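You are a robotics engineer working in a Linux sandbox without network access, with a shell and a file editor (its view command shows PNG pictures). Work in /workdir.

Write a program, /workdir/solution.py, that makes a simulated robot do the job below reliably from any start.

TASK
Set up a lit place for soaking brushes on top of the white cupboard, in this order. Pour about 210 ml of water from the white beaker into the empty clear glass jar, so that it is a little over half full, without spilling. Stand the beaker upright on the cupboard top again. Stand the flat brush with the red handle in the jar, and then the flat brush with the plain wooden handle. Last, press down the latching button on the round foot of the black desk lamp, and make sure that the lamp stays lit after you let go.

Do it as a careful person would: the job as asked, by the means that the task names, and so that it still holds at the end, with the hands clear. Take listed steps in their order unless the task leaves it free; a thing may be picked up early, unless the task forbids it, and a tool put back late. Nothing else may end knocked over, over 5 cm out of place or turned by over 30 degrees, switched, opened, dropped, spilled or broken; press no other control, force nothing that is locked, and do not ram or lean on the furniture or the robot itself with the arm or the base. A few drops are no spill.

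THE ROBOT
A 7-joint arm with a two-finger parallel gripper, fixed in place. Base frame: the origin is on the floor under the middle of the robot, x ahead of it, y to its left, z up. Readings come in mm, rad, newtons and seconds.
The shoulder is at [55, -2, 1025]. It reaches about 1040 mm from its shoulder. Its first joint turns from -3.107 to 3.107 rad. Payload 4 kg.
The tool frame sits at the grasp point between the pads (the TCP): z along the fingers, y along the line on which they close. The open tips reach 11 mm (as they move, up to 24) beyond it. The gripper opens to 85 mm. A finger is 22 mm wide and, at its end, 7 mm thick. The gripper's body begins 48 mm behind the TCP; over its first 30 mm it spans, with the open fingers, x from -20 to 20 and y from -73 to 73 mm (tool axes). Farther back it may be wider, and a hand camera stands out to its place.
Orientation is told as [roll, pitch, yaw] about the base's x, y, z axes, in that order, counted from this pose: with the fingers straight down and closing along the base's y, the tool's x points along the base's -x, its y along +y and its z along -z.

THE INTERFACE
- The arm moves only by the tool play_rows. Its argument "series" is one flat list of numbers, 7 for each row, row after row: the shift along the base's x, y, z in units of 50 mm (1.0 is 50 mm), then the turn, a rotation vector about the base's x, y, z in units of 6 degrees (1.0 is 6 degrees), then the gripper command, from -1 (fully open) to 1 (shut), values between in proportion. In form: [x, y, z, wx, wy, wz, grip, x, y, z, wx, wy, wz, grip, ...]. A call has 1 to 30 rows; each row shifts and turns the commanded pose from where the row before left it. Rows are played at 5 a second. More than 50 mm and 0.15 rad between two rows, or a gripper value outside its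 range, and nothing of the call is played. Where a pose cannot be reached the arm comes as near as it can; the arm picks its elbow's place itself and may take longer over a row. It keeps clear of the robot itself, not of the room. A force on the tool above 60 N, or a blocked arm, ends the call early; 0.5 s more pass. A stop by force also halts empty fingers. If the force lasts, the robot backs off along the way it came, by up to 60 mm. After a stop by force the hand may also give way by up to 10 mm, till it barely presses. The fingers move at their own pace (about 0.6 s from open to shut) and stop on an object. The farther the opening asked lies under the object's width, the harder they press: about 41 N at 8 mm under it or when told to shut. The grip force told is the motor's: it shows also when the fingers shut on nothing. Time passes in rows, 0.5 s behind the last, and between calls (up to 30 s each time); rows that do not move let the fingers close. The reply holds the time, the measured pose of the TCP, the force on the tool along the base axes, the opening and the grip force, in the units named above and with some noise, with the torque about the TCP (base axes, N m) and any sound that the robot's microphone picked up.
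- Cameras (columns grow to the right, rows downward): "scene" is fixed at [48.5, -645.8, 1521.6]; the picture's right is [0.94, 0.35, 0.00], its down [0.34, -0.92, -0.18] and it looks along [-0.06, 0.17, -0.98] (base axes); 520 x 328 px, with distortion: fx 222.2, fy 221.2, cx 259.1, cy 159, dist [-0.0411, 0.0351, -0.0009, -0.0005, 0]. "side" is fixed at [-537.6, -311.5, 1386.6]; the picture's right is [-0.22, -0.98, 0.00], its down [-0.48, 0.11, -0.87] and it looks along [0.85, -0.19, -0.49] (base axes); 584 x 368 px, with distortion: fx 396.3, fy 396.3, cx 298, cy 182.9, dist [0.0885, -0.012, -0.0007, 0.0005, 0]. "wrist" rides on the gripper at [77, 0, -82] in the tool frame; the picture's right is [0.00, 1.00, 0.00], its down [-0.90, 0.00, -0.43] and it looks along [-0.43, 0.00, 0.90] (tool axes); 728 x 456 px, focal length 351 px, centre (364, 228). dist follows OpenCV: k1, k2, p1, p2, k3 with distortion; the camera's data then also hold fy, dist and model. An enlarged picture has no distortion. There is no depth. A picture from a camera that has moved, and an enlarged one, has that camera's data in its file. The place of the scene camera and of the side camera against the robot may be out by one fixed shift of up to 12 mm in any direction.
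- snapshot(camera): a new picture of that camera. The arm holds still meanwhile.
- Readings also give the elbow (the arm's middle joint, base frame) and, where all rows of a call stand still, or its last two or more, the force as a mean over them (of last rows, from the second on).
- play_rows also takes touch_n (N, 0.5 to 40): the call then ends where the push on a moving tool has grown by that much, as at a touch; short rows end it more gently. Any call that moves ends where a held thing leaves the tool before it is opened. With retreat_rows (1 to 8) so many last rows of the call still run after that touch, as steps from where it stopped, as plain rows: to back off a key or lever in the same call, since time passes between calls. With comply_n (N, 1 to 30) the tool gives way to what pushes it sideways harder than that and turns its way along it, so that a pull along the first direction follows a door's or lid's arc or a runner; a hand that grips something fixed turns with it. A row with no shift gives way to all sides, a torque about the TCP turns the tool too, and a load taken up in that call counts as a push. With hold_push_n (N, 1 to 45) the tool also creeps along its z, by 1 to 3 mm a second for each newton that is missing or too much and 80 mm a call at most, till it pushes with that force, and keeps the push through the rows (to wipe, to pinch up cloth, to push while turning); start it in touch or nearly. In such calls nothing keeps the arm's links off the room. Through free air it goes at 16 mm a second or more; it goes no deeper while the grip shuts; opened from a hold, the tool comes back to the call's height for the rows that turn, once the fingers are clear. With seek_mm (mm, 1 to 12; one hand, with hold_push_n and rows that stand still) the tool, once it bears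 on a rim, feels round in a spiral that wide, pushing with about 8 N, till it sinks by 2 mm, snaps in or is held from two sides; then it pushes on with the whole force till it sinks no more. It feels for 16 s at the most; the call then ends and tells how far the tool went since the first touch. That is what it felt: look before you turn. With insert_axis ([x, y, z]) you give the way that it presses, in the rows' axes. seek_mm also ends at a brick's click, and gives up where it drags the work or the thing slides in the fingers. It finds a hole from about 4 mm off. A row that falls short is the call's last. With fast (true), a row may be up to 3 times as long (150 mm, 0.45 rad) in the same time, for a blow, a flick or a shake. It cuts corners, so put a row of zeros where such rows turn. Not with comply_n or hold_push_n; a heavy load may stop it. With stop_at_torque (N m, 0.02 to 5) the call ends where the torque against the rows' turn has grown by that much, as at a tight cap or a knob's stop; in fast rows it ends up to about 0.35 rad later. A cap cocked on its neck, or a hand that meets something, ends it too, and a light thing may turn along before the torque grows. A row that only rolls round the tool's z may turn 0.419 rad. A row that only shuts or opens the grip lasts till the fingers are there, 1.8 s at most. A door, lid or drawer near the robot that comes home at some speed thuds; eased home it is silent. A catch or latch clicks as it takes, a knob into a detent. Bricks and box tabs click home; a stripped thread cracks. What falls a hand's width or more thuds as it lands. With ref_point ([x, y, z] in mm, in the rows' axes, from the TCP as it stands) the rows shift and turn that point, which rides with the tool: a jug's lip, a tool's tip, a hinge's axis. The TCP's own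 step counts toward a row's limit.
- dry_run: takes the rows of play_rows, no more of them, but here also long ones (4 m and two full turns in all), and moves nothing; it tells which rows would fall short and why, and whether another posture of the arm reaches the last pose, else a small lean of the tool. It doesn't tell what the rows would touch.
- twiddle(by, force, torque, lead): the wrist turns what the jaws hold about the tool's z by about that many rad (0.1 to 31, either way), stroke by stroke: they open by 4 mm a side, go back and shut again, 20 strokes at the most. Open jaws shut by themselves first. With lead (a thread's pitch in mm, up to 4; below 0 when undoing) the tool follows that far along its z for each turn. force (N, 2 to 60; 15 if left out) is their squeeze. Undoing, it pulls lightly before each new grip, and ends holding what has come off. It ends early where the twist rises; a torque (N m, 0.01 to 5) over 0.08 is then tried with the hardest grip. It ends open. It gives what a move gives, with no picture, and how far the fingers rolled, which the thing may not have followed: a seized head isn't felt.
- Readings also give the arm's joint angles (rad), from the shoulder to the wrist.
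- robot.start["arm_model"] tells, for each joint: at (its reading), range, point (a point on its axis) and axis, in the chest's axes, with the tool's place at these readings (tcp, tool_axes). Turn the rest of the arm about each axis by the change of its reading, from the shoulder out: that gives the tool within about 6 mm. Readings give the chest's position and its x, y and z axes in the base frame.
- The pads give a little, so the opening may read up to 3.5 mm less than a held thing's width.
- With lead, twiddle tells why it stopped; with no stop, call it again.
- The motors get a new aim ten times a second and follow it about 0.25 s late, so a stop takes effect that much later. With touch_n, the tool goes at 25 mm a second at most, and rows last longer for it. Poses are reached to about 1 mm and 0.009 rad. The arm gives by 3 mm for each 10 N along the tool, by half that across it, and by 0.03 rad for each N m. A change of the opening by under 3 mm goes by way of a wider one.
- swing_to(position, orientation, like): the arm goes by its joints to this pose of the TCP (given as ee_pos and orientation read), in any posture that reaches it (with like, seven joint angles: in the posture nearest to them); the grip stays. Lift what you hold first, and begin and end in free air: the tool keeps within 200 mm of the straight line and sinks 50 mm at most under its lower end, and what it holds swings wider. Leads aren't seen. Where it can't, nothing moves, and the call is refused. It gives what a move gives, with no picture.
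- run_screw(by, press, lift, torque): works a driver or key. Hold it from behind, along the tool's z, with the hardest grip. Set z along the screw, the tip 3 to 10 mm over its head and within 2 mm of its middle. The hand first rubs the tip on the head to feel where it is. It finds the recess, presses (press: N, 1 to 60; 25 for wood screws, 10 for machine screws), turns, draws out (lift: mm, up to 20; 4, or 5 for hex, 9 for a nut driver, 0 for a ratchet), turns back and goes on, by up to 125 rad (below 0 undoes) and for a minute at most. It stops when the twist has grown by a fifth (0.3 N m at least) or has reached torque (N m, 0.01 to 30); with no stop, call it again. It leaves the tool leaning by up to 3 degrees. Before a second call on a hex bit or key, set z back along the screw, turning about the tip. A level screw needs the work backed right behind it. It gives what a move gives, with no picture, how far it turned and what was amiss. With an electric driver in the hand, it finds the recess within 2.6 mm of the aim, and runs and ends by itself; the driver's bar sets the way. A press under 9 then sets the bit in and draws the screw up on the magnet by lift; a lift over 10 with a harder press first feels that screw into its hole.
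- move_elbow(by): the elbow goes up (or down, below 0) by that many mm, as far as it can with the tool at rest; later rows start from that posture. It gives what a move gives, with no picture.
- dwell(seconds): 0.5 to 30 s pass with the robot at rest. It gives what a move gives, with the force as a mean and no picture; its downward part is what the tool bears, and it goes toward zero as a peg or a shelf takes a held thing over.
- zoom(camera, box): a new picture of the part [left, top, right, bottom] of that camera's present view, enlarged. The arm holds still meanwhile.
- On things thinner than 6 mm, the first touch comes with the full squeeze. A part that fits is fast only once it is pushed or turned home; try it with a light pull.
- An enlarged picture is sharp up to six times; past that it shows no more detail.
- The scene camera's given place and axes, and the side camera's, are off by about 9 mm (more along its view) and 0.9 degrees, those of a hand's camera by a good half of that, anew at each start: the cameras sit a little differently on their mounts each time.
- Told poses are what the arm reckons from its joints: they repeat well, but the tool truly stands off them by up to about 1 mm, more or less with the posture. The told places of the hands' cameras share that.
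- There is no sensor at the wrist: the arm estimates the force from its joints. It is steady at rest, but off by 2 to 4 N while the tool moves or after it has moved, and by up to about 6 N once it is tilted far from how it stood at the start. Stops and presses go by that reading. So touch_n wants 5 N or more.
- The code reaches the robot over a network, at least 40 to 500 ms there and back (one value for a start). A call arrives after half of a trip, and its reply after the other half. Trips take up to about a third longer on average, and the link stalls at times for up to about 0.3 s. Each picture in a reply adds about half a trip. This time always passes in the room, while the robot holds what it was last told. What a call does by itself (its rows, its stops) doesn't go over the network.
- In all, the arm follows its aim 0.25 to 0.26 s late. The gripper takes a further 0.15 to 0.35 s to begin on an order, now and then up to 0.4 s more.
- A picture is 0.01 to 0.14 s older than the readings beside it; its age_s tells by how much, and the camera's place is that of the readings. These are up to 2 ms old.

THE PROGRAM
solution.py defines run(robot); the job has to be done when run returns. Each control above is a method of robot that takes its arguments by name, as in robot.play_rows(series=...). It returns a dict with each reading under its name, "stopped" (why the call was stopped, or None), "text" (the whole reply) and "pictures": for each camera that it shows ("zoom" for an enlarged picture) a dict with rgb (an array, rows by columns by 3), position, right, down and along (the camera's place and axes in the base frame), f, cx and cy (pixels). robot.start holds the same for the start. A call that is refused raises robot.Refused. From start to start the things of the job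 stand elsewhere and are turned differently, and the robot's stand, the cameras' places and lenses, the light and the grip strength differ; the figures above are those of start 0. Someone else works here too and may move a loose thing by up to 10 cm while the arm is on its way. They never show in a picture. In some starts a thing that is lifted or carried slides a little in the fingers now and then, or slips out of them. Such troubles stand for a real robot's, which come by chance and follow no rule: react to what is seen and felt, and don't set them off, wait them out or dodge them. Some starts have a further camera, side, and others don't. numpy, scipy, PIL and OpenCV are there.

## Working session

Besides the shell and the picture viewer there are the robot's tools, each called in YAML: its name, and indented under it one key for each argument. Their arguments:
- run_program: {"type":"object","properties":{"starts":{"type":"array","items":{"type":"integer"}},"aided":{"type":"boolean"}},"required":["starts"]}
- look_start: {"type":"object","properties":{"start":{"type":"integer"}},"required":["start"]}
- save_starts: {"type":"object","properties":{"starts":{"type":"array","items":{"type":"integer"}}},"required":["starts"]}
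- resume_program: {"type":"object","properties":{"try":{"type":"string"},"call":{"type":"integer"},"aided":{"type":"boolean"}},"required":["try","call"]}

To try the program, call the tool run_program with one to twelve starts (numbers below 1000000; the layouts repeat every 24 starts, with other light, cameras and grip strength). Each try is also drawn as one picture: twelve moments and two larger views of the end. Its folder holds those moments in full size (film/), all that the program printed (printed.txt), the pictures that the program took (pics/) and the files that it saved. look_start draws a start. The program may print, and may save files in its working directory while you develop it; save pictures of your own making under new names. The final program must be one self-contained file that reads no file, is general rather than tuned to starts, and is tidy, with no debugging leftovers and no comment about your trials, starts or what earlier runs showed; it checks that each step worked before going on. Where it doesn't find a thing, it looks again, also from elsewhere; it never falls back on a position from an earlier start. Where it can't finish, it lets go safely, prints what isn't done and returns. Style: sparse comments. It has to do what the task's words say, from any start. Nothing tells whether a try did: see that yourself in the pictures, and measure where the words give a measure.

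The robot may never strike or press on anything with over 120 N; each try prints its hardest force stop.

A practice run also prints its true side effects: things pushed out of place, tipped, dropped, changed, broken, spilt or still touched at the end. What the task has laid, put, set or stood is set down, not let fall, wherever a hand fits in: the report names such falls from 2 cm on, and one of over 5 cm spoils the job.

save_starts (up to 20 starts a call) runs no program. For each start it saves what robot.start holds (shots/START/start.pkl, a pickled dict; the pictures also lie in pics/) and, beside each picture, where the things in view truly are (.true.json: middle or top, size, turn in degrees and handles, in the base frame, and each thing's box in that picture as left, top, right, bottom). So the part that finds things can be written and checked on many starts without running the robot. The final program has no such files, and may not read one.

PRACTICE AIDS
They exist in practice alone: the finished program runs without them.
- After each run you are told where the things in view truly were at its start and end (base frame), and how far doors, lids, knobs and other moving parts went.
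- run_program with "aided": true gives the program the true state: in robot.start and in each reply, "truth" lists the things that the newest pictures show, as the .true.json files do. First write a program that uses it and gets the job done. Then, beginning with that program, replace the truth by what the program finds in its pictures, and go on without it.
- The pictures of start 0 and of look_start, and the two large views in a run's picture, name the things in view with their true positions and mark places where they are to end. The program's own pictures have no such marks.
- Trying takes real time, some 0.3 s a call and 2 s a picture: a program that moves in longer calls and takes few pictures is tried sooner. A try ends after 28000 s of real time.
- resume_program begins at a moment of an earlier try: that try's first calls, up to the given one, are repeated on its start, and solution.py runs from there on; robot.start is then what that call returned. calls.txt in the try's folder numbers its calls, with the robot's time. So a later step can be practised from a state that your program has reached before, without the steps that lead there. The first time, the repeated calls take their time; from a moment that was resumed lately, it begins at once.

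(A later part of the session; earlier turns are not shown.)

View /workdir/pics/a.png

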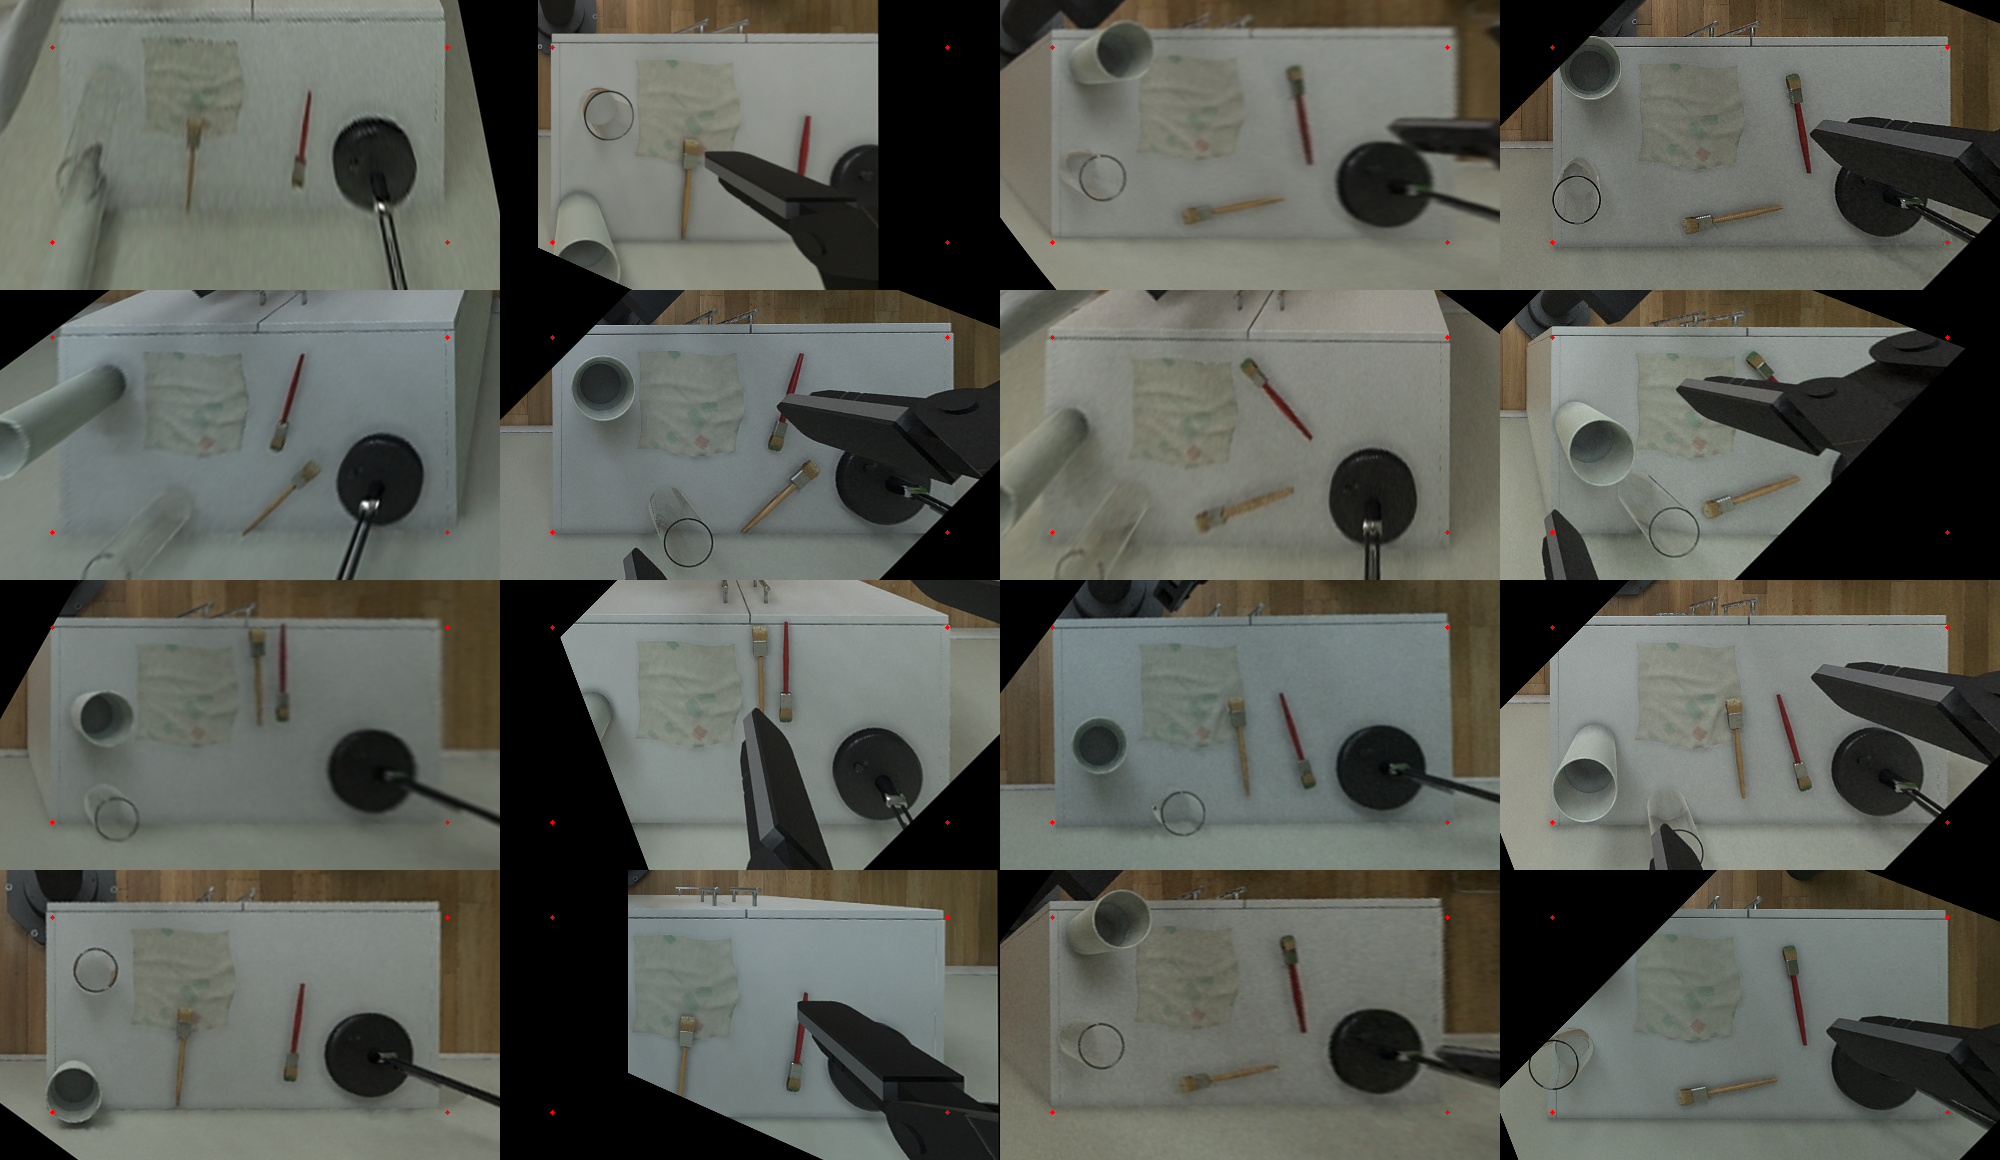

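```bash
cd /workdir && ls && ls dev runs && cat dev/s1_kin.py && cat dev/base.py && cat dev/p4.py
```

```text
dev
mont.py
pics
runs
shots
solution.py
start0
summ.py
summ2.py
dev:
base.py
kin0.py
m1.py
p1.py
p2.py
p3.py
p4.py
p5.py
s1_kin.py
show.py
t_ik.py
t_kin.py
t_ortho.py

runs:
003_start0
004_start0
005_start8
006_start8
007_start32
007_start56
007_start8
007_start80
010_start16
010_start8
import itertools

import cv2
import numpy as np
from scipy import ndimage
from scipy.optimize import least_squares
from scipy.spatial.transform import Rotation

UP = np.array([0.0, 0.0, 1.0])
HAND_DOWN = np.diag([-1.0, 1.0, -1.0])


class Failed(Exception):
    pass


# ---------------------------------------------------------------- geometry

def unit(v):
    v = np.asarray(v, float)
    return v / np.maximum(np.linalg.norm(v, axis=-1, keepdims=True), 1e-9)


def norm(v):
    return np.linalg.norm(v, axis=-1)


def level(v):
    return np.asarray(v, float) * [1, 1, 0]


def at_height(p, z):
    return np.array([p[0], p[1], z], float)


def heading(degrees):
    a = np.radians(degrees)
    return np.stack([np.cos(a), np.sin(a), 0 * a], -1)


def turn(vector):
    return Rotation.from_rotvec(vector).as_matrix()


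def turn_about(axis, degrees):
    return turn(np.radians(degrees) * np.asarray(axis, float))


def turn_between(R0, R1):
    return Rotation.from_matrix(R1 @ np.swapaxes(R0, -1, -2)).as_rotvec()


def frame(z, x):
    z = unit(z)
    x = unit(x - z * (x @ z))
    return np.stack([x, np.cross(z, x), z], 1)


def segment_distance(points, a, b):
    t = np.clip((points - a) @ (b - a) / max((b - a) @ (b - a), 1e-9), 0, 1)
    return norm(points - a - t[..., None] * (b - a))


def cylinder_distance(points, centre, radius, top):
    out = norm(points[..., :2] - centre[:2]) - radius
    over = points[..., 2] - top
    return np.hypot(np.maximum(out, 0), np.maximum(over, 0)) + np.minimum(np.maximum(out, over), 0)


def between(a, b, n):
    """n poses on the straight way from pose a (left out) to pose b; works on batches too."""
    w = turn_between(a[1], b[1])
    return [(a[0] + (b[0] - a[0]) * k / n, turn(w * k / n) @ a[1]) for k in range(1, n + 1)]


def steps(a, b, mm, rad):
    return max(1, int(np.ceil(max(np.max(norm(b[0] - a[0])) / mm, np.max(norm(turn_between(a[1], b[1]))) / rad))))


def subdivide(poses, mm, rad):
    return [pose for a, b in zip(poses, poses[1:]) for pose in between(a, b, steps(a, b, mm, rad))]


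def stack_poses(poses):
    return np.array([p for p, _ in poses]), np.array([R for _, R in poses])


class Kinematics:
    """The arm's model; every method works on a batch of postures."""

    def __init__(self, start):
        model = start["arm_model"]
        chest, origin = np.array(start["chest axes"]).T, np.array(start["chest position"])
        self.zero = np.array(model["at"])
        self.low, self.high = np.array(model["range"]).T
        self.points = np.array(model["point"]) @ chest.T + origin
        self.axes = unit(np.array(model["axis"]) @ chest.T)
        self.tcp = chest @ model["tcp"] + origin
        self.tool = Rotation.from_matrix(chest @ np.array(model["tool_axes"]).T).as_matrix()
        self.skew = np.array([np.cross(np.eye(3), a) for a in self.axes])
        self.shoulder = self.points[1]
        self.upper, self.fore = norm(self.points[[3, 5]] - self.points[[1, 3]])
        self.hand = norm(self.tcp - self.points[5])

    def forward(self, q):
        d = (q - self.zero)[..., None, None]
        turns = np.eye(3) + np.sin(d) * self.skew + (1 - np.cos(d)) * (self.skew @ self.skew)
        R, t = np.broadcast_to(np.eye(3), (len(q), 3, 3)), np.zeros((len(q), 3))
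        joints, axes = [], []
        for i in range(7):
            joints.append(R @ self.points[i] + t)
            axes.append(R @ self.axes[i])
            R = R @ turns[:, i]
            t = joints[-1] - R @ self.points[i]
        return R @ self.tcp + t, R @ self.tool, np.stack(joints, 1), np.stack(axes, 1)

    def towards(self, q, p, R, rounds, free=1.0):
        """Least-motion steps to a pose, as the robot's own controller takes them."""
        for k in range(rounds + 1):
            now_p, now_R, joints, axes = self.forward(q)
            error = np.concatenate([(p - now_p) / 1000, turn_between(now_R, R)], 1)
            if k == rounds:
                return q, np.maximum(norm(error[:, :3]) * 1000, norm(error[:, 3:]) * 200)
            Jt = np.concatenate([np.cross(axes, now_p[:, None] - joints) / 1000, axes], 2) * np.reshape(free, (-1, 1))
            dq = (Jt @ np.linalg.solve(Jt.swapaxes(1, 2) @ Jt + 2e-5 * np.eye(6), error[..., None]))[..., 0]
            q = q + dq * np.minimum(1, 0.4 / np.maximum(np.abs(dq).max(1, keepdims=True), 1e-9))

    def postures(self, p, R, swivel, flip):
        """Joint angles for poses, with the third joint at swivel and the wrist flipped or not."""
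        wrist = p - R[:, :, 2] * self.hand
        d = wrist - self.shoulder
        reach = np.clip(norm(d), 150, self.upper + self.fore - 5)
        bend = np.arccos((reach ** 2 - self.upper ** 2 - self.fore ** 2) / (2 * self.upper * self.fore))
        along, across = self.upper + self.fore * np.cos(bend), self.fore * np.sin(bend)
        ahead, aside = across * np.cos(swivel), across * np.sin(swivel)
        rise = np.clip(d[:, 2] * reach / norm(d) / np.hypot(along, ahead), -1, 1)
        pitch = np.arccos(rise) - np.arctan2(ahead, along)
        yaw = np.arctan2(d[:, 1], d[:, 0]) + np.arctan2(aside, along * np.sin(pitch) + ahead * np.cos(pitch))
        q = np.stack([yaw, pitch, swivel + 0 * yaw, bend, 0 * yaw, 0 * yaw, 0 * yaw], 1)
        _, straight, _, axes = self.forward(q)
        basis = np.stack([np.cross(axes[:, 5], axes[:, 4]), axes[:, 5], axes[:, 4]], 2)
        M = basis.swapaxes(1, 2) @ R @ straight.swapaxes(1, 2) @ basis
        sign = np.where(flip, -1.0, 1.0)
        q[:, 4] = np.arctan2(sign * M[:, 1, 2], sign * M[:, 0, 2])
        q[:, 5] = sign * np.arccos(np.clip(M[:, 2, 2], -1, 1))
        q[:, 6] = np.arctan2(sign * M[:, 2, 1], -sign * M[:, 2, 0]) * np.sign((axes[:, 4] * axes[:, 6]).sum(1))
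        q, miss = self.towards(q, p, R, 6, np.arange(7) != 2)
        return (q + np.pi) % (2 * np.pi) - np.pi, miss

    def slack(self, q):
        return np.minimum(q - self.low, self.high - q).min(-1)
import numpy as np, pickle, time
from scipy.spatial.transform import Rotation as Rot
R0=np.diag([-1.,1,-1])
def rot(v): return Rot.from_rotvec(v).as_matrix()
def rv(R): return Rot.from_matrix(R).as_rotvec()
def ori2R(o): return Rot.from_euler('xyz',o).as_matrix()@R0
def R2ori(R): return Rot.from_matrix(R@R0).as_euler('xyz')
X,Y,Z=np.eye(3)
class A:
    def __init__(s,robot):
        s.r=robot; s.last=robot.start; s.g=-1.; s.log=[]; s.hist=[]
        s.p=np.array(s.last['ee_pos'],float); s.R=ori2R(s.last['orientation'])
    def take(s,r,tag=''):
        s.last=r; s.hist.append({k:v for k,v in r.items() if k!='pictures'})
        print(tag,r.get('clock'),r.get('ee_pos'),r.get('orientation'),'F',r.get('contact_force'),'T',r.get('ft_torque'),'op',r.get('opening'),r.get('gripper_force'),'q',r.get('joint angles'),r['stopped'],list(r['pictures']))
        return r
    def sync(s):
        s.p=np.array(s.last['ee_pos'],float); s.R=ori2R(s.last['orientation'])
    def go(s,p=None,R=None,g=None,step=40,astep=.12,tag='go',**kw):
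        p=s.p if p is None else np.array(p,float); R=s.R if R is None else R
        if g is not None: s.g=g
        d=p-s.p; w=rv(R@s.R.T)
        n=max(1,int(np.ceil(max(np.linalg.norm(d)/step,np.linalg.norm(w)/astep))))
        row=list(d/n/50)+list(np.degrees(w)/n/6)+[s.g]
        while n>0:
            k=min(n,30); n-=k
            r=s.take(s.r.play_rows(series=[float(x) for x in row]*k,**kw),tag)
            if r['stopped']: s.sync(); print(r['text']); return r
        s.p,s.R=p,R
        if np.linalg.norm(p-r['ee_pos'])>6: print('SHORT',p,r['text']); s.sync()
        return r
    def snap(s,cam,name):
        r=s.r.snapshot(camera=cam); s.log.append((name,r['pictures'][cam],r.get('truth'))); return r
    def zoom(s,cam,box,name):
        r=s.r.zoom(camera=cam,box=[int(b) for b in box]); s.log.append((name,r['pictures']['zoom'],r.get('truth'))); return r
    def save(s): pickle.dump(s.log,open('log.pkl','wb')); pickle.dump(s.hist,open('hist.pkl','wb'))
def truth(r):
    T={}
    for t in r['truth']: T[t['name']+('_top' if 'top' in t else '')]=t
    return T
def down(yaw): return rot(Z*np.radians(yaw))@R0

def project(p,P):
    d=np.atleast_2d(P)-p['position']; z=d@p['along']
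    return np.c_[p['cx']+p['f']*(d@p['right'])/z,p['cy']+p.get('fy',p['f'])*(d@p['down'])/z]
def zoom_at(a,cam,P,half,name):
    p=a.r.start['pictures'][cam]; u,v=project(p,P)[0]; h=half*p['f']/((P-p['position'])@p['along'])
    return a.zoom(cam,[u-h*1.5,v-h,u+h*1.5,v+h],name)
def tool(z,x):
    z=np.array(z,float); z/=np.linalg.norm(z); x=np.array(x,float); x-=z*(x@z); x/=np.linalg.norm(x)
    return np.c_[x,np.cross(z,x),z]
def path(a,poses,tag='path',**kw):
    rows=[]; p,R=a.p,a.R
    for p1,R1 in poses:
        rows+=list((p1-p)/50)+list(np.degrees(rv(R1@R.T))/6)+[a.g]; p,R=p1,R1
    r=a.take(a.r.play_rows(series=[float(x) for x in rows],**kw),tag); a.p,a.R=p,R
    return r
import os
def run(robot):
    print(os.getcwd())
    a=A(robot); T=truth(robot.start)
    import re
    m=re.search(r'start(\d+)',os.getcwd()); k=int(m.group(1))//24 if m else int(robot.start['pictures']['scene']['f']*10)
    P=[dict(lead=6,rate=6,s=8,end=71),dict(lead=8,rate=9,s=3,end=74),dict(lead=6,rate=6,s=0,end=71),dict(lead=5,rate=4.5,s=12,end=70)][k%4]
    print('PARAM',P)
    b=np.array(T['white beaker']['centre']); j=np.array(T['water jar']['centre'])
    psi=np.radians(25)
    Rg=tool(-Z*np.cos(psi)-Y*np.sin(psi),Z)
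    rim=np.array([b[0],b[1],920.]); g=rim+46*X-Z*12
    a.go(g+Z*130,Rg,g=0.); a.snap('wrist','pre')
    a.go(g-Rg[:,2]*60)
    a.go(g,step=15); a.snap('wrist','open')
    a.go(g=1.)
    a.go(g+Z*25,step=8)
    a.go(g+Z*125,step=20); a.snap('wrist','lift')
    ax=rot(-Y*np.radians(2))
    lip0=g+ax@(rim-47.5*X-g)+[1,-3,0]
    jr=np.array([j[0],j[1],895.])
    def pose(lip,th):
        Rt=rot(-Y*np.radians(th-2)); return lip+Rt@(g-lip0),Rt@Rg
    def at(s,th,c=4): return pose(jr+[-s,0,c+(39+s)*np.tan(np.radians(88-th))],th)
    a.go(*pose(jr+[30,60,120],20),step=15,astep=.04)
    a.go(*at(18,40,15),step=10,astep=.03)
    a.go(*at(18,43),step=4,astep=.01)
    a.take(robot.dwell(seconds=1.5),'dwell'); a.snap('wrist','ready')
    C=jr+[15,0,10]
    zoom_at(a,'side',C,65,'ready_s')
    th=48+P['lead']; seq=[at(17,43+(th-43)/3),at(15,43+(th-43)*2/3),at((15+P['s'])/2,th)]
    n=int(round((P['end']-th)/P['rate']*5))
    for i in range(1,n+1): seq.append(at(P['s'],th+(P['end']-th)*i/n))
    seq+=[at(P['s']+4,P['end']-7),at(P['s']+10,P['end']-13),at(22,P['end']-15)]
    path(a,seq)
    zoom_at(a,'side',C,65,'end_s')
    a.take(robot.dwell(seconds=2),'dwell')
    a.go(*at(22,35,15),step=10,astep=.04)
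    a.go(*pose(jr+[30,60,120],10),step=15,astep=.04)
    a.go(g+Z*125,Rg,step=20,astep=.04); a.snap('wrist','back')
    zoom_at(a,'side',j,70,'jar_side'); zoom_at(a,'scene',j,110,'jar_scene')
    a.save()
```

View /workdir/start0/pics/000_scene.png

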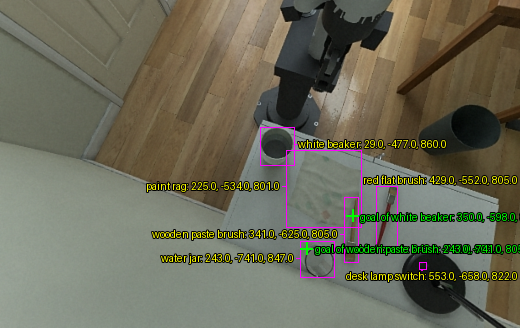

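View /workdir/start0/pics/000_wrist.png

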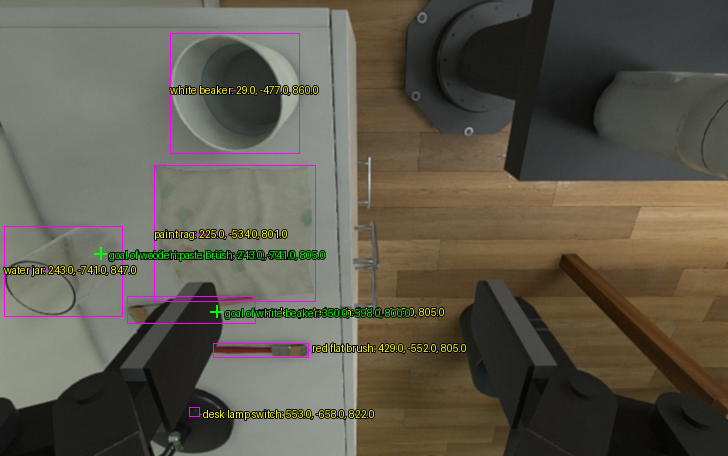

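```bash
cd /workdir && cat dev/p5.py; cat dev/show.py; cat mont.py; cat summ2.py; ls runs/010_start8/pics runs/010_start16/pics; python3 - <<'E'
import cv2
a=cv2.imread('runs/010_start8/pics/006_zoom.png'); b=cv2.imread('runs/010_start8/pics/008_zoom.png')
print(a.shape,b.shape)
import numpy as np
cv2.imwrite('pics/b.png',np.hstack([a,b]) if a.shape[0]==b.shape[0] else a)
E
python3 dev/show.py runs/010_start16 3 lamp_side lamp_scene b0 bz0 b1 bz1
```

```text
import io,contextlib
def run(robot):
    with open('out.txt','w') as f, contextlib.redirect_stdout(f): go(robot)
def go(robot):
    a=A(robot); T=truth(robot.start); K=Kinematics(robot.start)
    c=T['supply cupboard top_top']; U=heading(c['yaw']-180.); V=np.cross(Z,U); C=np.array(c['top'])
    W=lambda u,v,z: C+U*u+V*v+Z*(z-800)
    def swing(p,R,sw=0.,tag='swing'):
        best=None
        for fl in (False,True):
            q,m=K.postures(p[None],R[None],sw,fl)
            if best is None or abs(q[0,4])<abs(best[4]): best=q[0]
        print('want',best.round(2),m)
        try: r=a.take(robot.swing_to(position=list(p),orientation=list(R2ori(R)),like=list(best)),tag)
        except robot.Refused as e: print('REF',e); return
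        a.p,a.R=p,R; print(r['text'].splitlines()[-1])
    def look(t,view,dist,x,off=14):
        Rc=frame(view,x); R=Rc@turn_about(Y,25.4-off)
        return t-unit(view)*dist-R@[77,0,-82],R
    swing(W(-150,100,1100),tool(-Z*.9-V*.42,Z))
    a.snap('wrist','s1'); a.snap('side','side')
    a.go(W(-100,0,1000),tool(-Z,U),g=.3); zoom_at(a,'side',W(-100,0,1120),160,'h1')
    a.go(R=tool(-Z,-V)); zoom_at(a,'side',W(-100,0,1120),160,'h2')
    zoom_at(a,'side',W(250,0,1030),260,'lamp_side'); zoom_at(a,'scene',W(250,0,1030),260,'lamp_scene')
    a.go(g=-1.)
    sw=W(203,-60,825)
    for k,(view,x) in enumerate([(-Z+U*.3-V*.2,U-V),(-Z+U*.8-V*.3,U-V*.4)]):
        swing(*look(sw,view,200,x),sw=.3*k); r=a.snap('wrist',f'b{k}')
        u,v=project(r['pictures']['wrist'],sw)[0]; a.zoom('wrist',[u-160,v-100,u+160,v+100],f'bz{k}')
    swing(W(-150,100,1100),tool(-Z*.9-V*.42,Z))
    swing(W(-150,-20,1150),tool(Z*.3-V-U*.3,Z)); 
    a.go(R=tool(Z*1.5-V-U*.3,Z),p=W(-250,80,1250)); a.snap('wrist','up')
    a.save()
import pickle, sys, numpy as np, cv2
from PIL import Image
sys.path.insert(0,'/workdir')
from mont import mont
L=pickle.load(open(sys.argv[1]+'/log.pkl','rb'))
cols=int(sys.argv[2]); names=sys.argv[3:]
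ims=[]
for n,p,*_ in L:
    if names and not any(n==x or (x.endswith('*') and n.startswith(x[:-1])) for x in names): continue
    im=p['rgb'].copy(); cv2.putText(im,n,(5,20),0,0.6,(255,255,0),1); ims.append(im)
    print(n,im.shape,p['position'],p['f'])
Image.fromarray(mont(ims,cols)).save('/workdir/pics/a.png')
import pickle, sys, numpy as np, cv2
from PIL import Image
def mont(ims, cols, w=None):
    H=max(i.shape[0] for i in ims); W=max(i.shape[1] for i in ims)
    rows=(len(ims)+cols-1)//cols
    M=np.zeros((rows*H,cols*W,3),np.uint8)
    for k,i in enumerate(ims):
        M[k//cols*H:k//cols*H+i.shape[0],k%cols*W:k%cols*W+i.shape[1]]=i
    return M
if __name__=='__main__':
    for cam in ['scene','wrist','side']:
        for b in range(2):
            ims=[]
            for i in range(12*b,12*b+12):
                s=pickle.load(open(f'shots/{i}/start.pkl','rb'))
                if cam in s['pictures']:
                    im=s['pictures'][cam]['rgb'].copy()
                    cv2.putText(im,str(i),(5,25),0,0.8,(255,255,0),2)
                    ims.append(im)
            Image.fromarray(mont(ims,3)).save(f'pics/m_{cam}{b}.png')
import pickle, json, glob, sys, numpy as np
def load(i):
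    T={}
    for f in glob.glob(f'shots/{i}/pics/*.true.json'):
        for t in json.load(open(f))['things']:
            T[t['name']+('_top' if 'top' in t else '')]=t
    return T
if __name__=='__main__':
  for i in range(24):
    T=load(i)
    c=T['supply cupboard top_top']; a=np.radians(c['yaw']-180)
    R=np.array([[np.cos(a),np.sin(a)],[-np.sin(a),np.cos(a)]])
    f=lambda p:(R@(np.array(p[:2])-c['top'][:2])).round().astype(int).tolist()
    w=lambda y:int((y-(c['yaw']-180)+180)%360-180)
    s=pickle.load(open(f'shots/{i}/start.pkl','rb'))
    print(i,int(c['yaw']),'sh',f([55,-2]),'ee',f(s['ee_pos']),'bk',f(T['white beaker']['centre']),'jar',f(T['water jar']['centre']),'red',f(T['red flat brush']['centre']),w(T['red flat brush']['yaw']),'wood',f(T['wooden paste brush']['centre']),w(T['wooden paste brush']['yaw']),'sw',f(T['desk lamp switch']['centre']) if 'desk lamp switch' in T else None, 'cam',f(s['pictures']['scene']['position']),int(s['pictures']['scene']['position'][2]))
    if 'desk lamp' in T: print(T['desk lamp'],f(T['desk lamp']['centre']))
runs/010_start16/pics:
000_scene.json
000_scene.png
000_side.json
000_side.png
000_wrist.json
000_wrist.png
003_wrist.json
003_wrist.png
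004_side.json
004_side.png
006_zoom.json
006_zoom.png
009_zoom.json
009_zoom.png
010_zoom.json
010_zoom.png
011_zoom.json
011_zoom.png
015_wrist.json
015_wrist.png
016_zoom.json
016_zoom.png
019_wrist.json
019_wrist.png
020_zoom.json
020_zoom.png
026_wrist.json
026_wrist.png

runs/010_start8/pics:
000_scene.json
000_scene.png
000_side.json
000_side.png
000_wrist.json
000_wrist.png
002_wrist.json
002_wrist.png
003_side.json
003_side.png
006_zoom.json
006_zoom.png
008_zoom.json
008_zoom.png
(372, 584, 3) (372, 584, 3)
lamp_side (372, 584, 3) [-490.3 -871.  1395.8] 1122.7
lamp_scene (327, 520, 3) [  68.7 -494.1 1370.9] 521.4
b0 (456, 728, 3) [ 683.1  -51.8 1011.6] 351.1
bz0 (456, 728, 3) [ 683.1  -51.7 1011.6] 798.7
b1 (456, 728, 3) [630.5 -92.  976.1] 351.1
bz1 (456, 728, 3) [630.6 -92.  976. ] 798.7
```

View /workdir/pics/b.png

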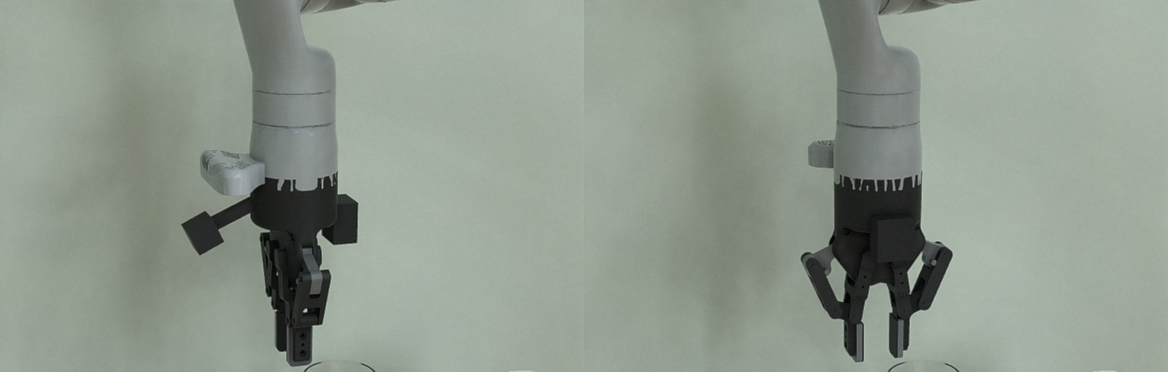

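View /workdir/pics/a.png

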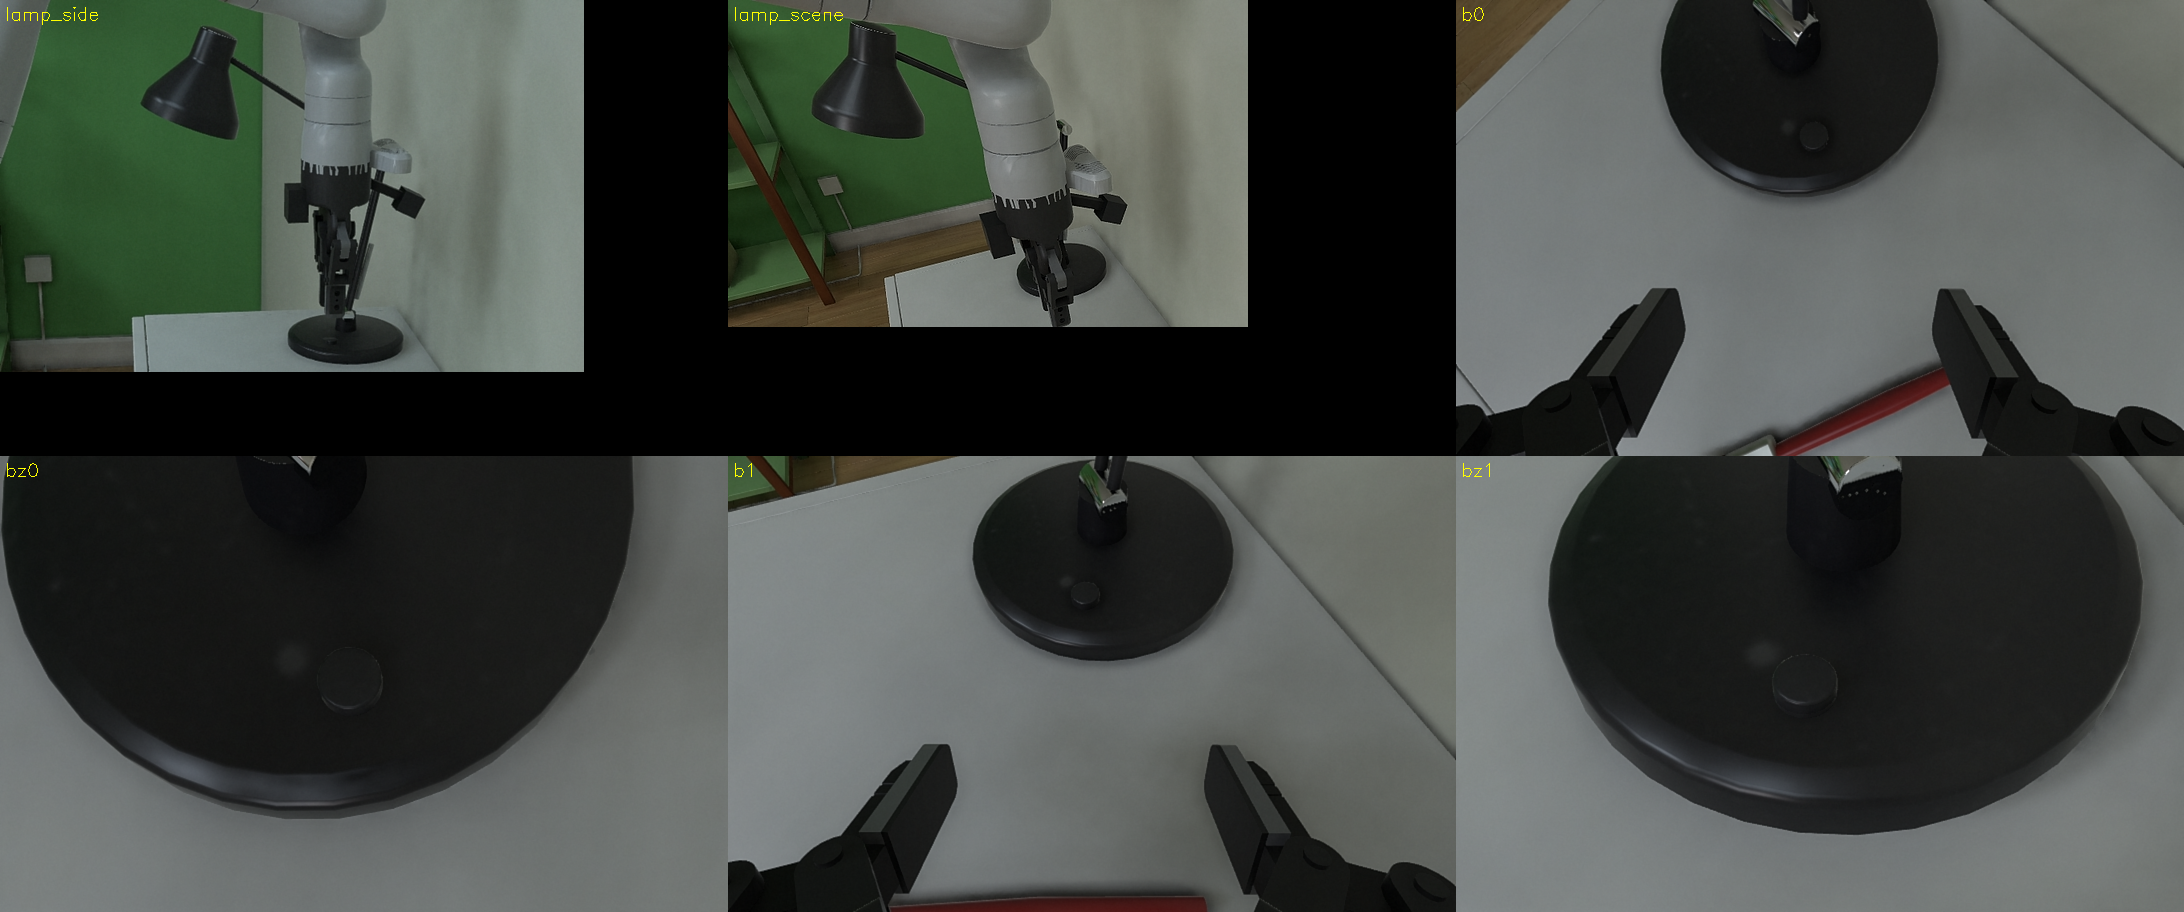

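```bash
cd /workdir && python3 dev/show.py runs/010_start16 2 up side s1; cat runs/010_start16/out.txt | cut -c1-260 | tail -30; cat shots/0/pics/000_scene.true.json | head -c 3500
```

```text
s1 (456, 728, 3) [ 411.5 -199.9 1206.1] 351.1
side (368, 584, 3) [-490.3 -871.  1395.8] 487.5
up (456, 728, 3) [ 328.9 -156.6 1258.5] 351.1
swing 9.7 [387.4, -175.8, 1100.4] [0.002, 0.44, 2.36] F [-0.5, 1.1, 0.5] T [-0.11, 0.05, 0.01] op 85.1 0.0 q [-0.284, -0.145, 0.049, 1.911, 0.234, 0.988, -0.538] None []
chest axes: [[1.0, 0.0, 0.0], [0.0, 1.0, 0.0], [0.0, 0.0, 1.0]]
go 13.2 [494.2, -210.4, 1000.3] [-0.003, -0.002, -2.353] F [-0.8, 0.1, -0.4] T [-0.02, -0.09, -0.04] op 30.0 0.1 q [-0.447, 0.45, 0.01, 1.422, -0.005, 1.272, 1.248] None []
go 16.7 [494.1, -209.9, 1001.0] [-0.003, 0.0, 2.356] F [-0.3, -0.3, -0.3] T [0.01, -0.02, 0.04] op 30.0 0.1 q [-0.229, 0.454, 0.351, 1.436, -0.161, 1.278, -0.19] None []
go 18.4 [494.1, -210.1, 1001.1] [-0.003, 0.0, 2.36] F [0.0, -0.3, 0.4] T [-0.01, -0.02, 0.02] op 85.1 0.1 q [-0.23, 0.454, 0.351, 1.436, -0.161, 1.279, -0.188] None []
want [-0.15  0.54  0.    1.79 -0.45  0.31  0.52] [2.54211497e-13]
swing 21.9 [659.4, -44.0, 903.1] [-0.082, 0.538, 3.102] F [-1.3, 0.0, 0.0] T [0.02, 0.03, -0.09] op 85.1 0.0 q [-0.147, 0.543, -0.002, 1.789, -0.449, 0.312, 0.52] None []
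chest axes: [[1.0, 0.0, 0.0], [0.0, 1.0, 0.0], [0.0, 0.0, 1.0]]
want [-0.26  0.73  0.3   2.    1.26 -0.87 -0.64] [6.47023196e-13]
swing 27.8 [646.3, -84.0, 865.9] [-0.025, 0.909, -2.758] F [-0.6, -1.0, 1.8] T [0.15, 0.27, 0.08] op 85.1 0.1 q [-0.272, 0.726, 0.281, 2.007, 1.246, -0.866, -0.62] None []
chest axes: [[1.0, 0.0, 0.0], [0.0, 1.0, 0.0], [0.0, 0.0, 1.0]]
want [-0.34 -0.14  0.    1.91  0.22  0.99 -0.52] [4.721769e-13]
swing 34.1 [387.0, -174.8, 1100.3] [0.003, 0.44, 2.358] F [-1.3, -1.2, -0.6] T [0.2, -0.11, 0.14] op 85.1 0.0 q [-0.276, -0.145, 0.052, 1.911, 0.239, 0.99, -0.548] None []
chest axes: [[1.0, 0.0, 0.0], [0.0, 1.0, 0.0], [0.0, 0.0, 1.0]]
want [ 0.    0.58  0.    2.43 -1.05 -1.79  0.11] [4.88985578e-13]
REF it found no way there; nothing moved
go 39.3 [362.9, -213.3, 1168.3] [0.428, 1.358, 2.648] F [-4.0, 3.4, 0.1] T [-0.12, 0.07, -0.13] op 85.1 0.1 q [-1.436, -0.702, -0.773, 2.529, -0.166, -0.183, -0.232] None []
SHORT [ 330.65476221 -260.2081528  1250.        ] clock: 39.3
ee_pos: [362.9, -213.3, 1168.3]
orientation: [0.428, 1.358, 2.648]
contact_force: [-4.0, 3.4, 0.1]
ft_torque: [-0.12, 0.07, -0.13]
opening: 85.1
gripper_force: 0.1
joint angles: [-1.436, -0.702, -0.773, 2.529, -0.166, -0.183, -0.232]
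elbow: [16.1, 271.1, 1343.0]
out of reach, approached as far as the arm can: row 9 (row 9: joint 4 at its end (1 is at the shoulder); short by 8.0 mm and 0.105 rad)
joints allow a turn about the tool's z of: [1.222, -4.887]
chest position: [-0.1, 0.0, 1024.9]
chest axes: [[1.0, 0.0, 0.0], [0.0, 1.0, 0.0], [0.0, 0.0, 1.0]]
{"time_s": 0.0, "things": [{"name": "white beaker", "centre": [29.0, -477.0, 860.0], "size": [96.0, 94.0, 120.0], "yaw": -25.0, "tilt": 0, "foot_top_z": [800.0, 920.0], "box": [260, 127, 294, 165]}, {"name": "water jar", "centre": [243.0, -741.0, 847.0], "size": [78.0, 78.0, 95.0], "yaw": -20.0, "tilt": 0, "foot_top_z": [800.0, 895.0], "box": [300, 241, 334, 277]}, {"name": "supply cupboard top", "top": [350.0, -598.0, 800.0], "size": [790.0, 390.0], "yaw": 180.0}, {"name": "red flat brush", "centre": [429.0, -552.0, 805.0], "size": [200.0, 24.0, 10.0], "yaw": 89.0, "tilt": 0, "foot_top_z": [800.0, 810.0], "box": [376, 186, 397, 247]}, {"name": "water jar", "top": [243.0, -741.0, 805.0], "size": [54.0, 54.0], "yaw": -20.0}, {"name": "wooden paste brush", "centre": [341.0, -625.0, 805.0], "size": [200.0, 30.0, 10.0], "yaw": -81.0, "tilt": 1, "foot_top_z": [799.0, 812.0], "box": [344, 197, 358, 262]}, {"name": "desk lamp switch", "centre": [553.0, -658.0, 822.0], "handles": [[553.0, -658.0, 825.0]], "moves": "slides", "axis": [0.0, 0.0, -1.0], "now": -0.0, "shut_open": [0.0, 2.0], "box": [419, 262, 426, 269]}, {"name": "paint rag", "centre": [225.0, -534.0, 801.0], "corners": [[316.0, -630.0, 802.0], [318.0, -435.0, 802.0], [121.0, -432.0, 801.0], [120.0, -627.0, 801.0]], "top_z": 804.0, "own_corners": [[121.0, -432.0, 801.0], [120.0, -627.0, 801.0], [316.0, -630.0, 802.0], [318.0, -435.0, 802.0]], "lies_open": 1.0, "box": [286, 150, 361, 227]}]}
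```

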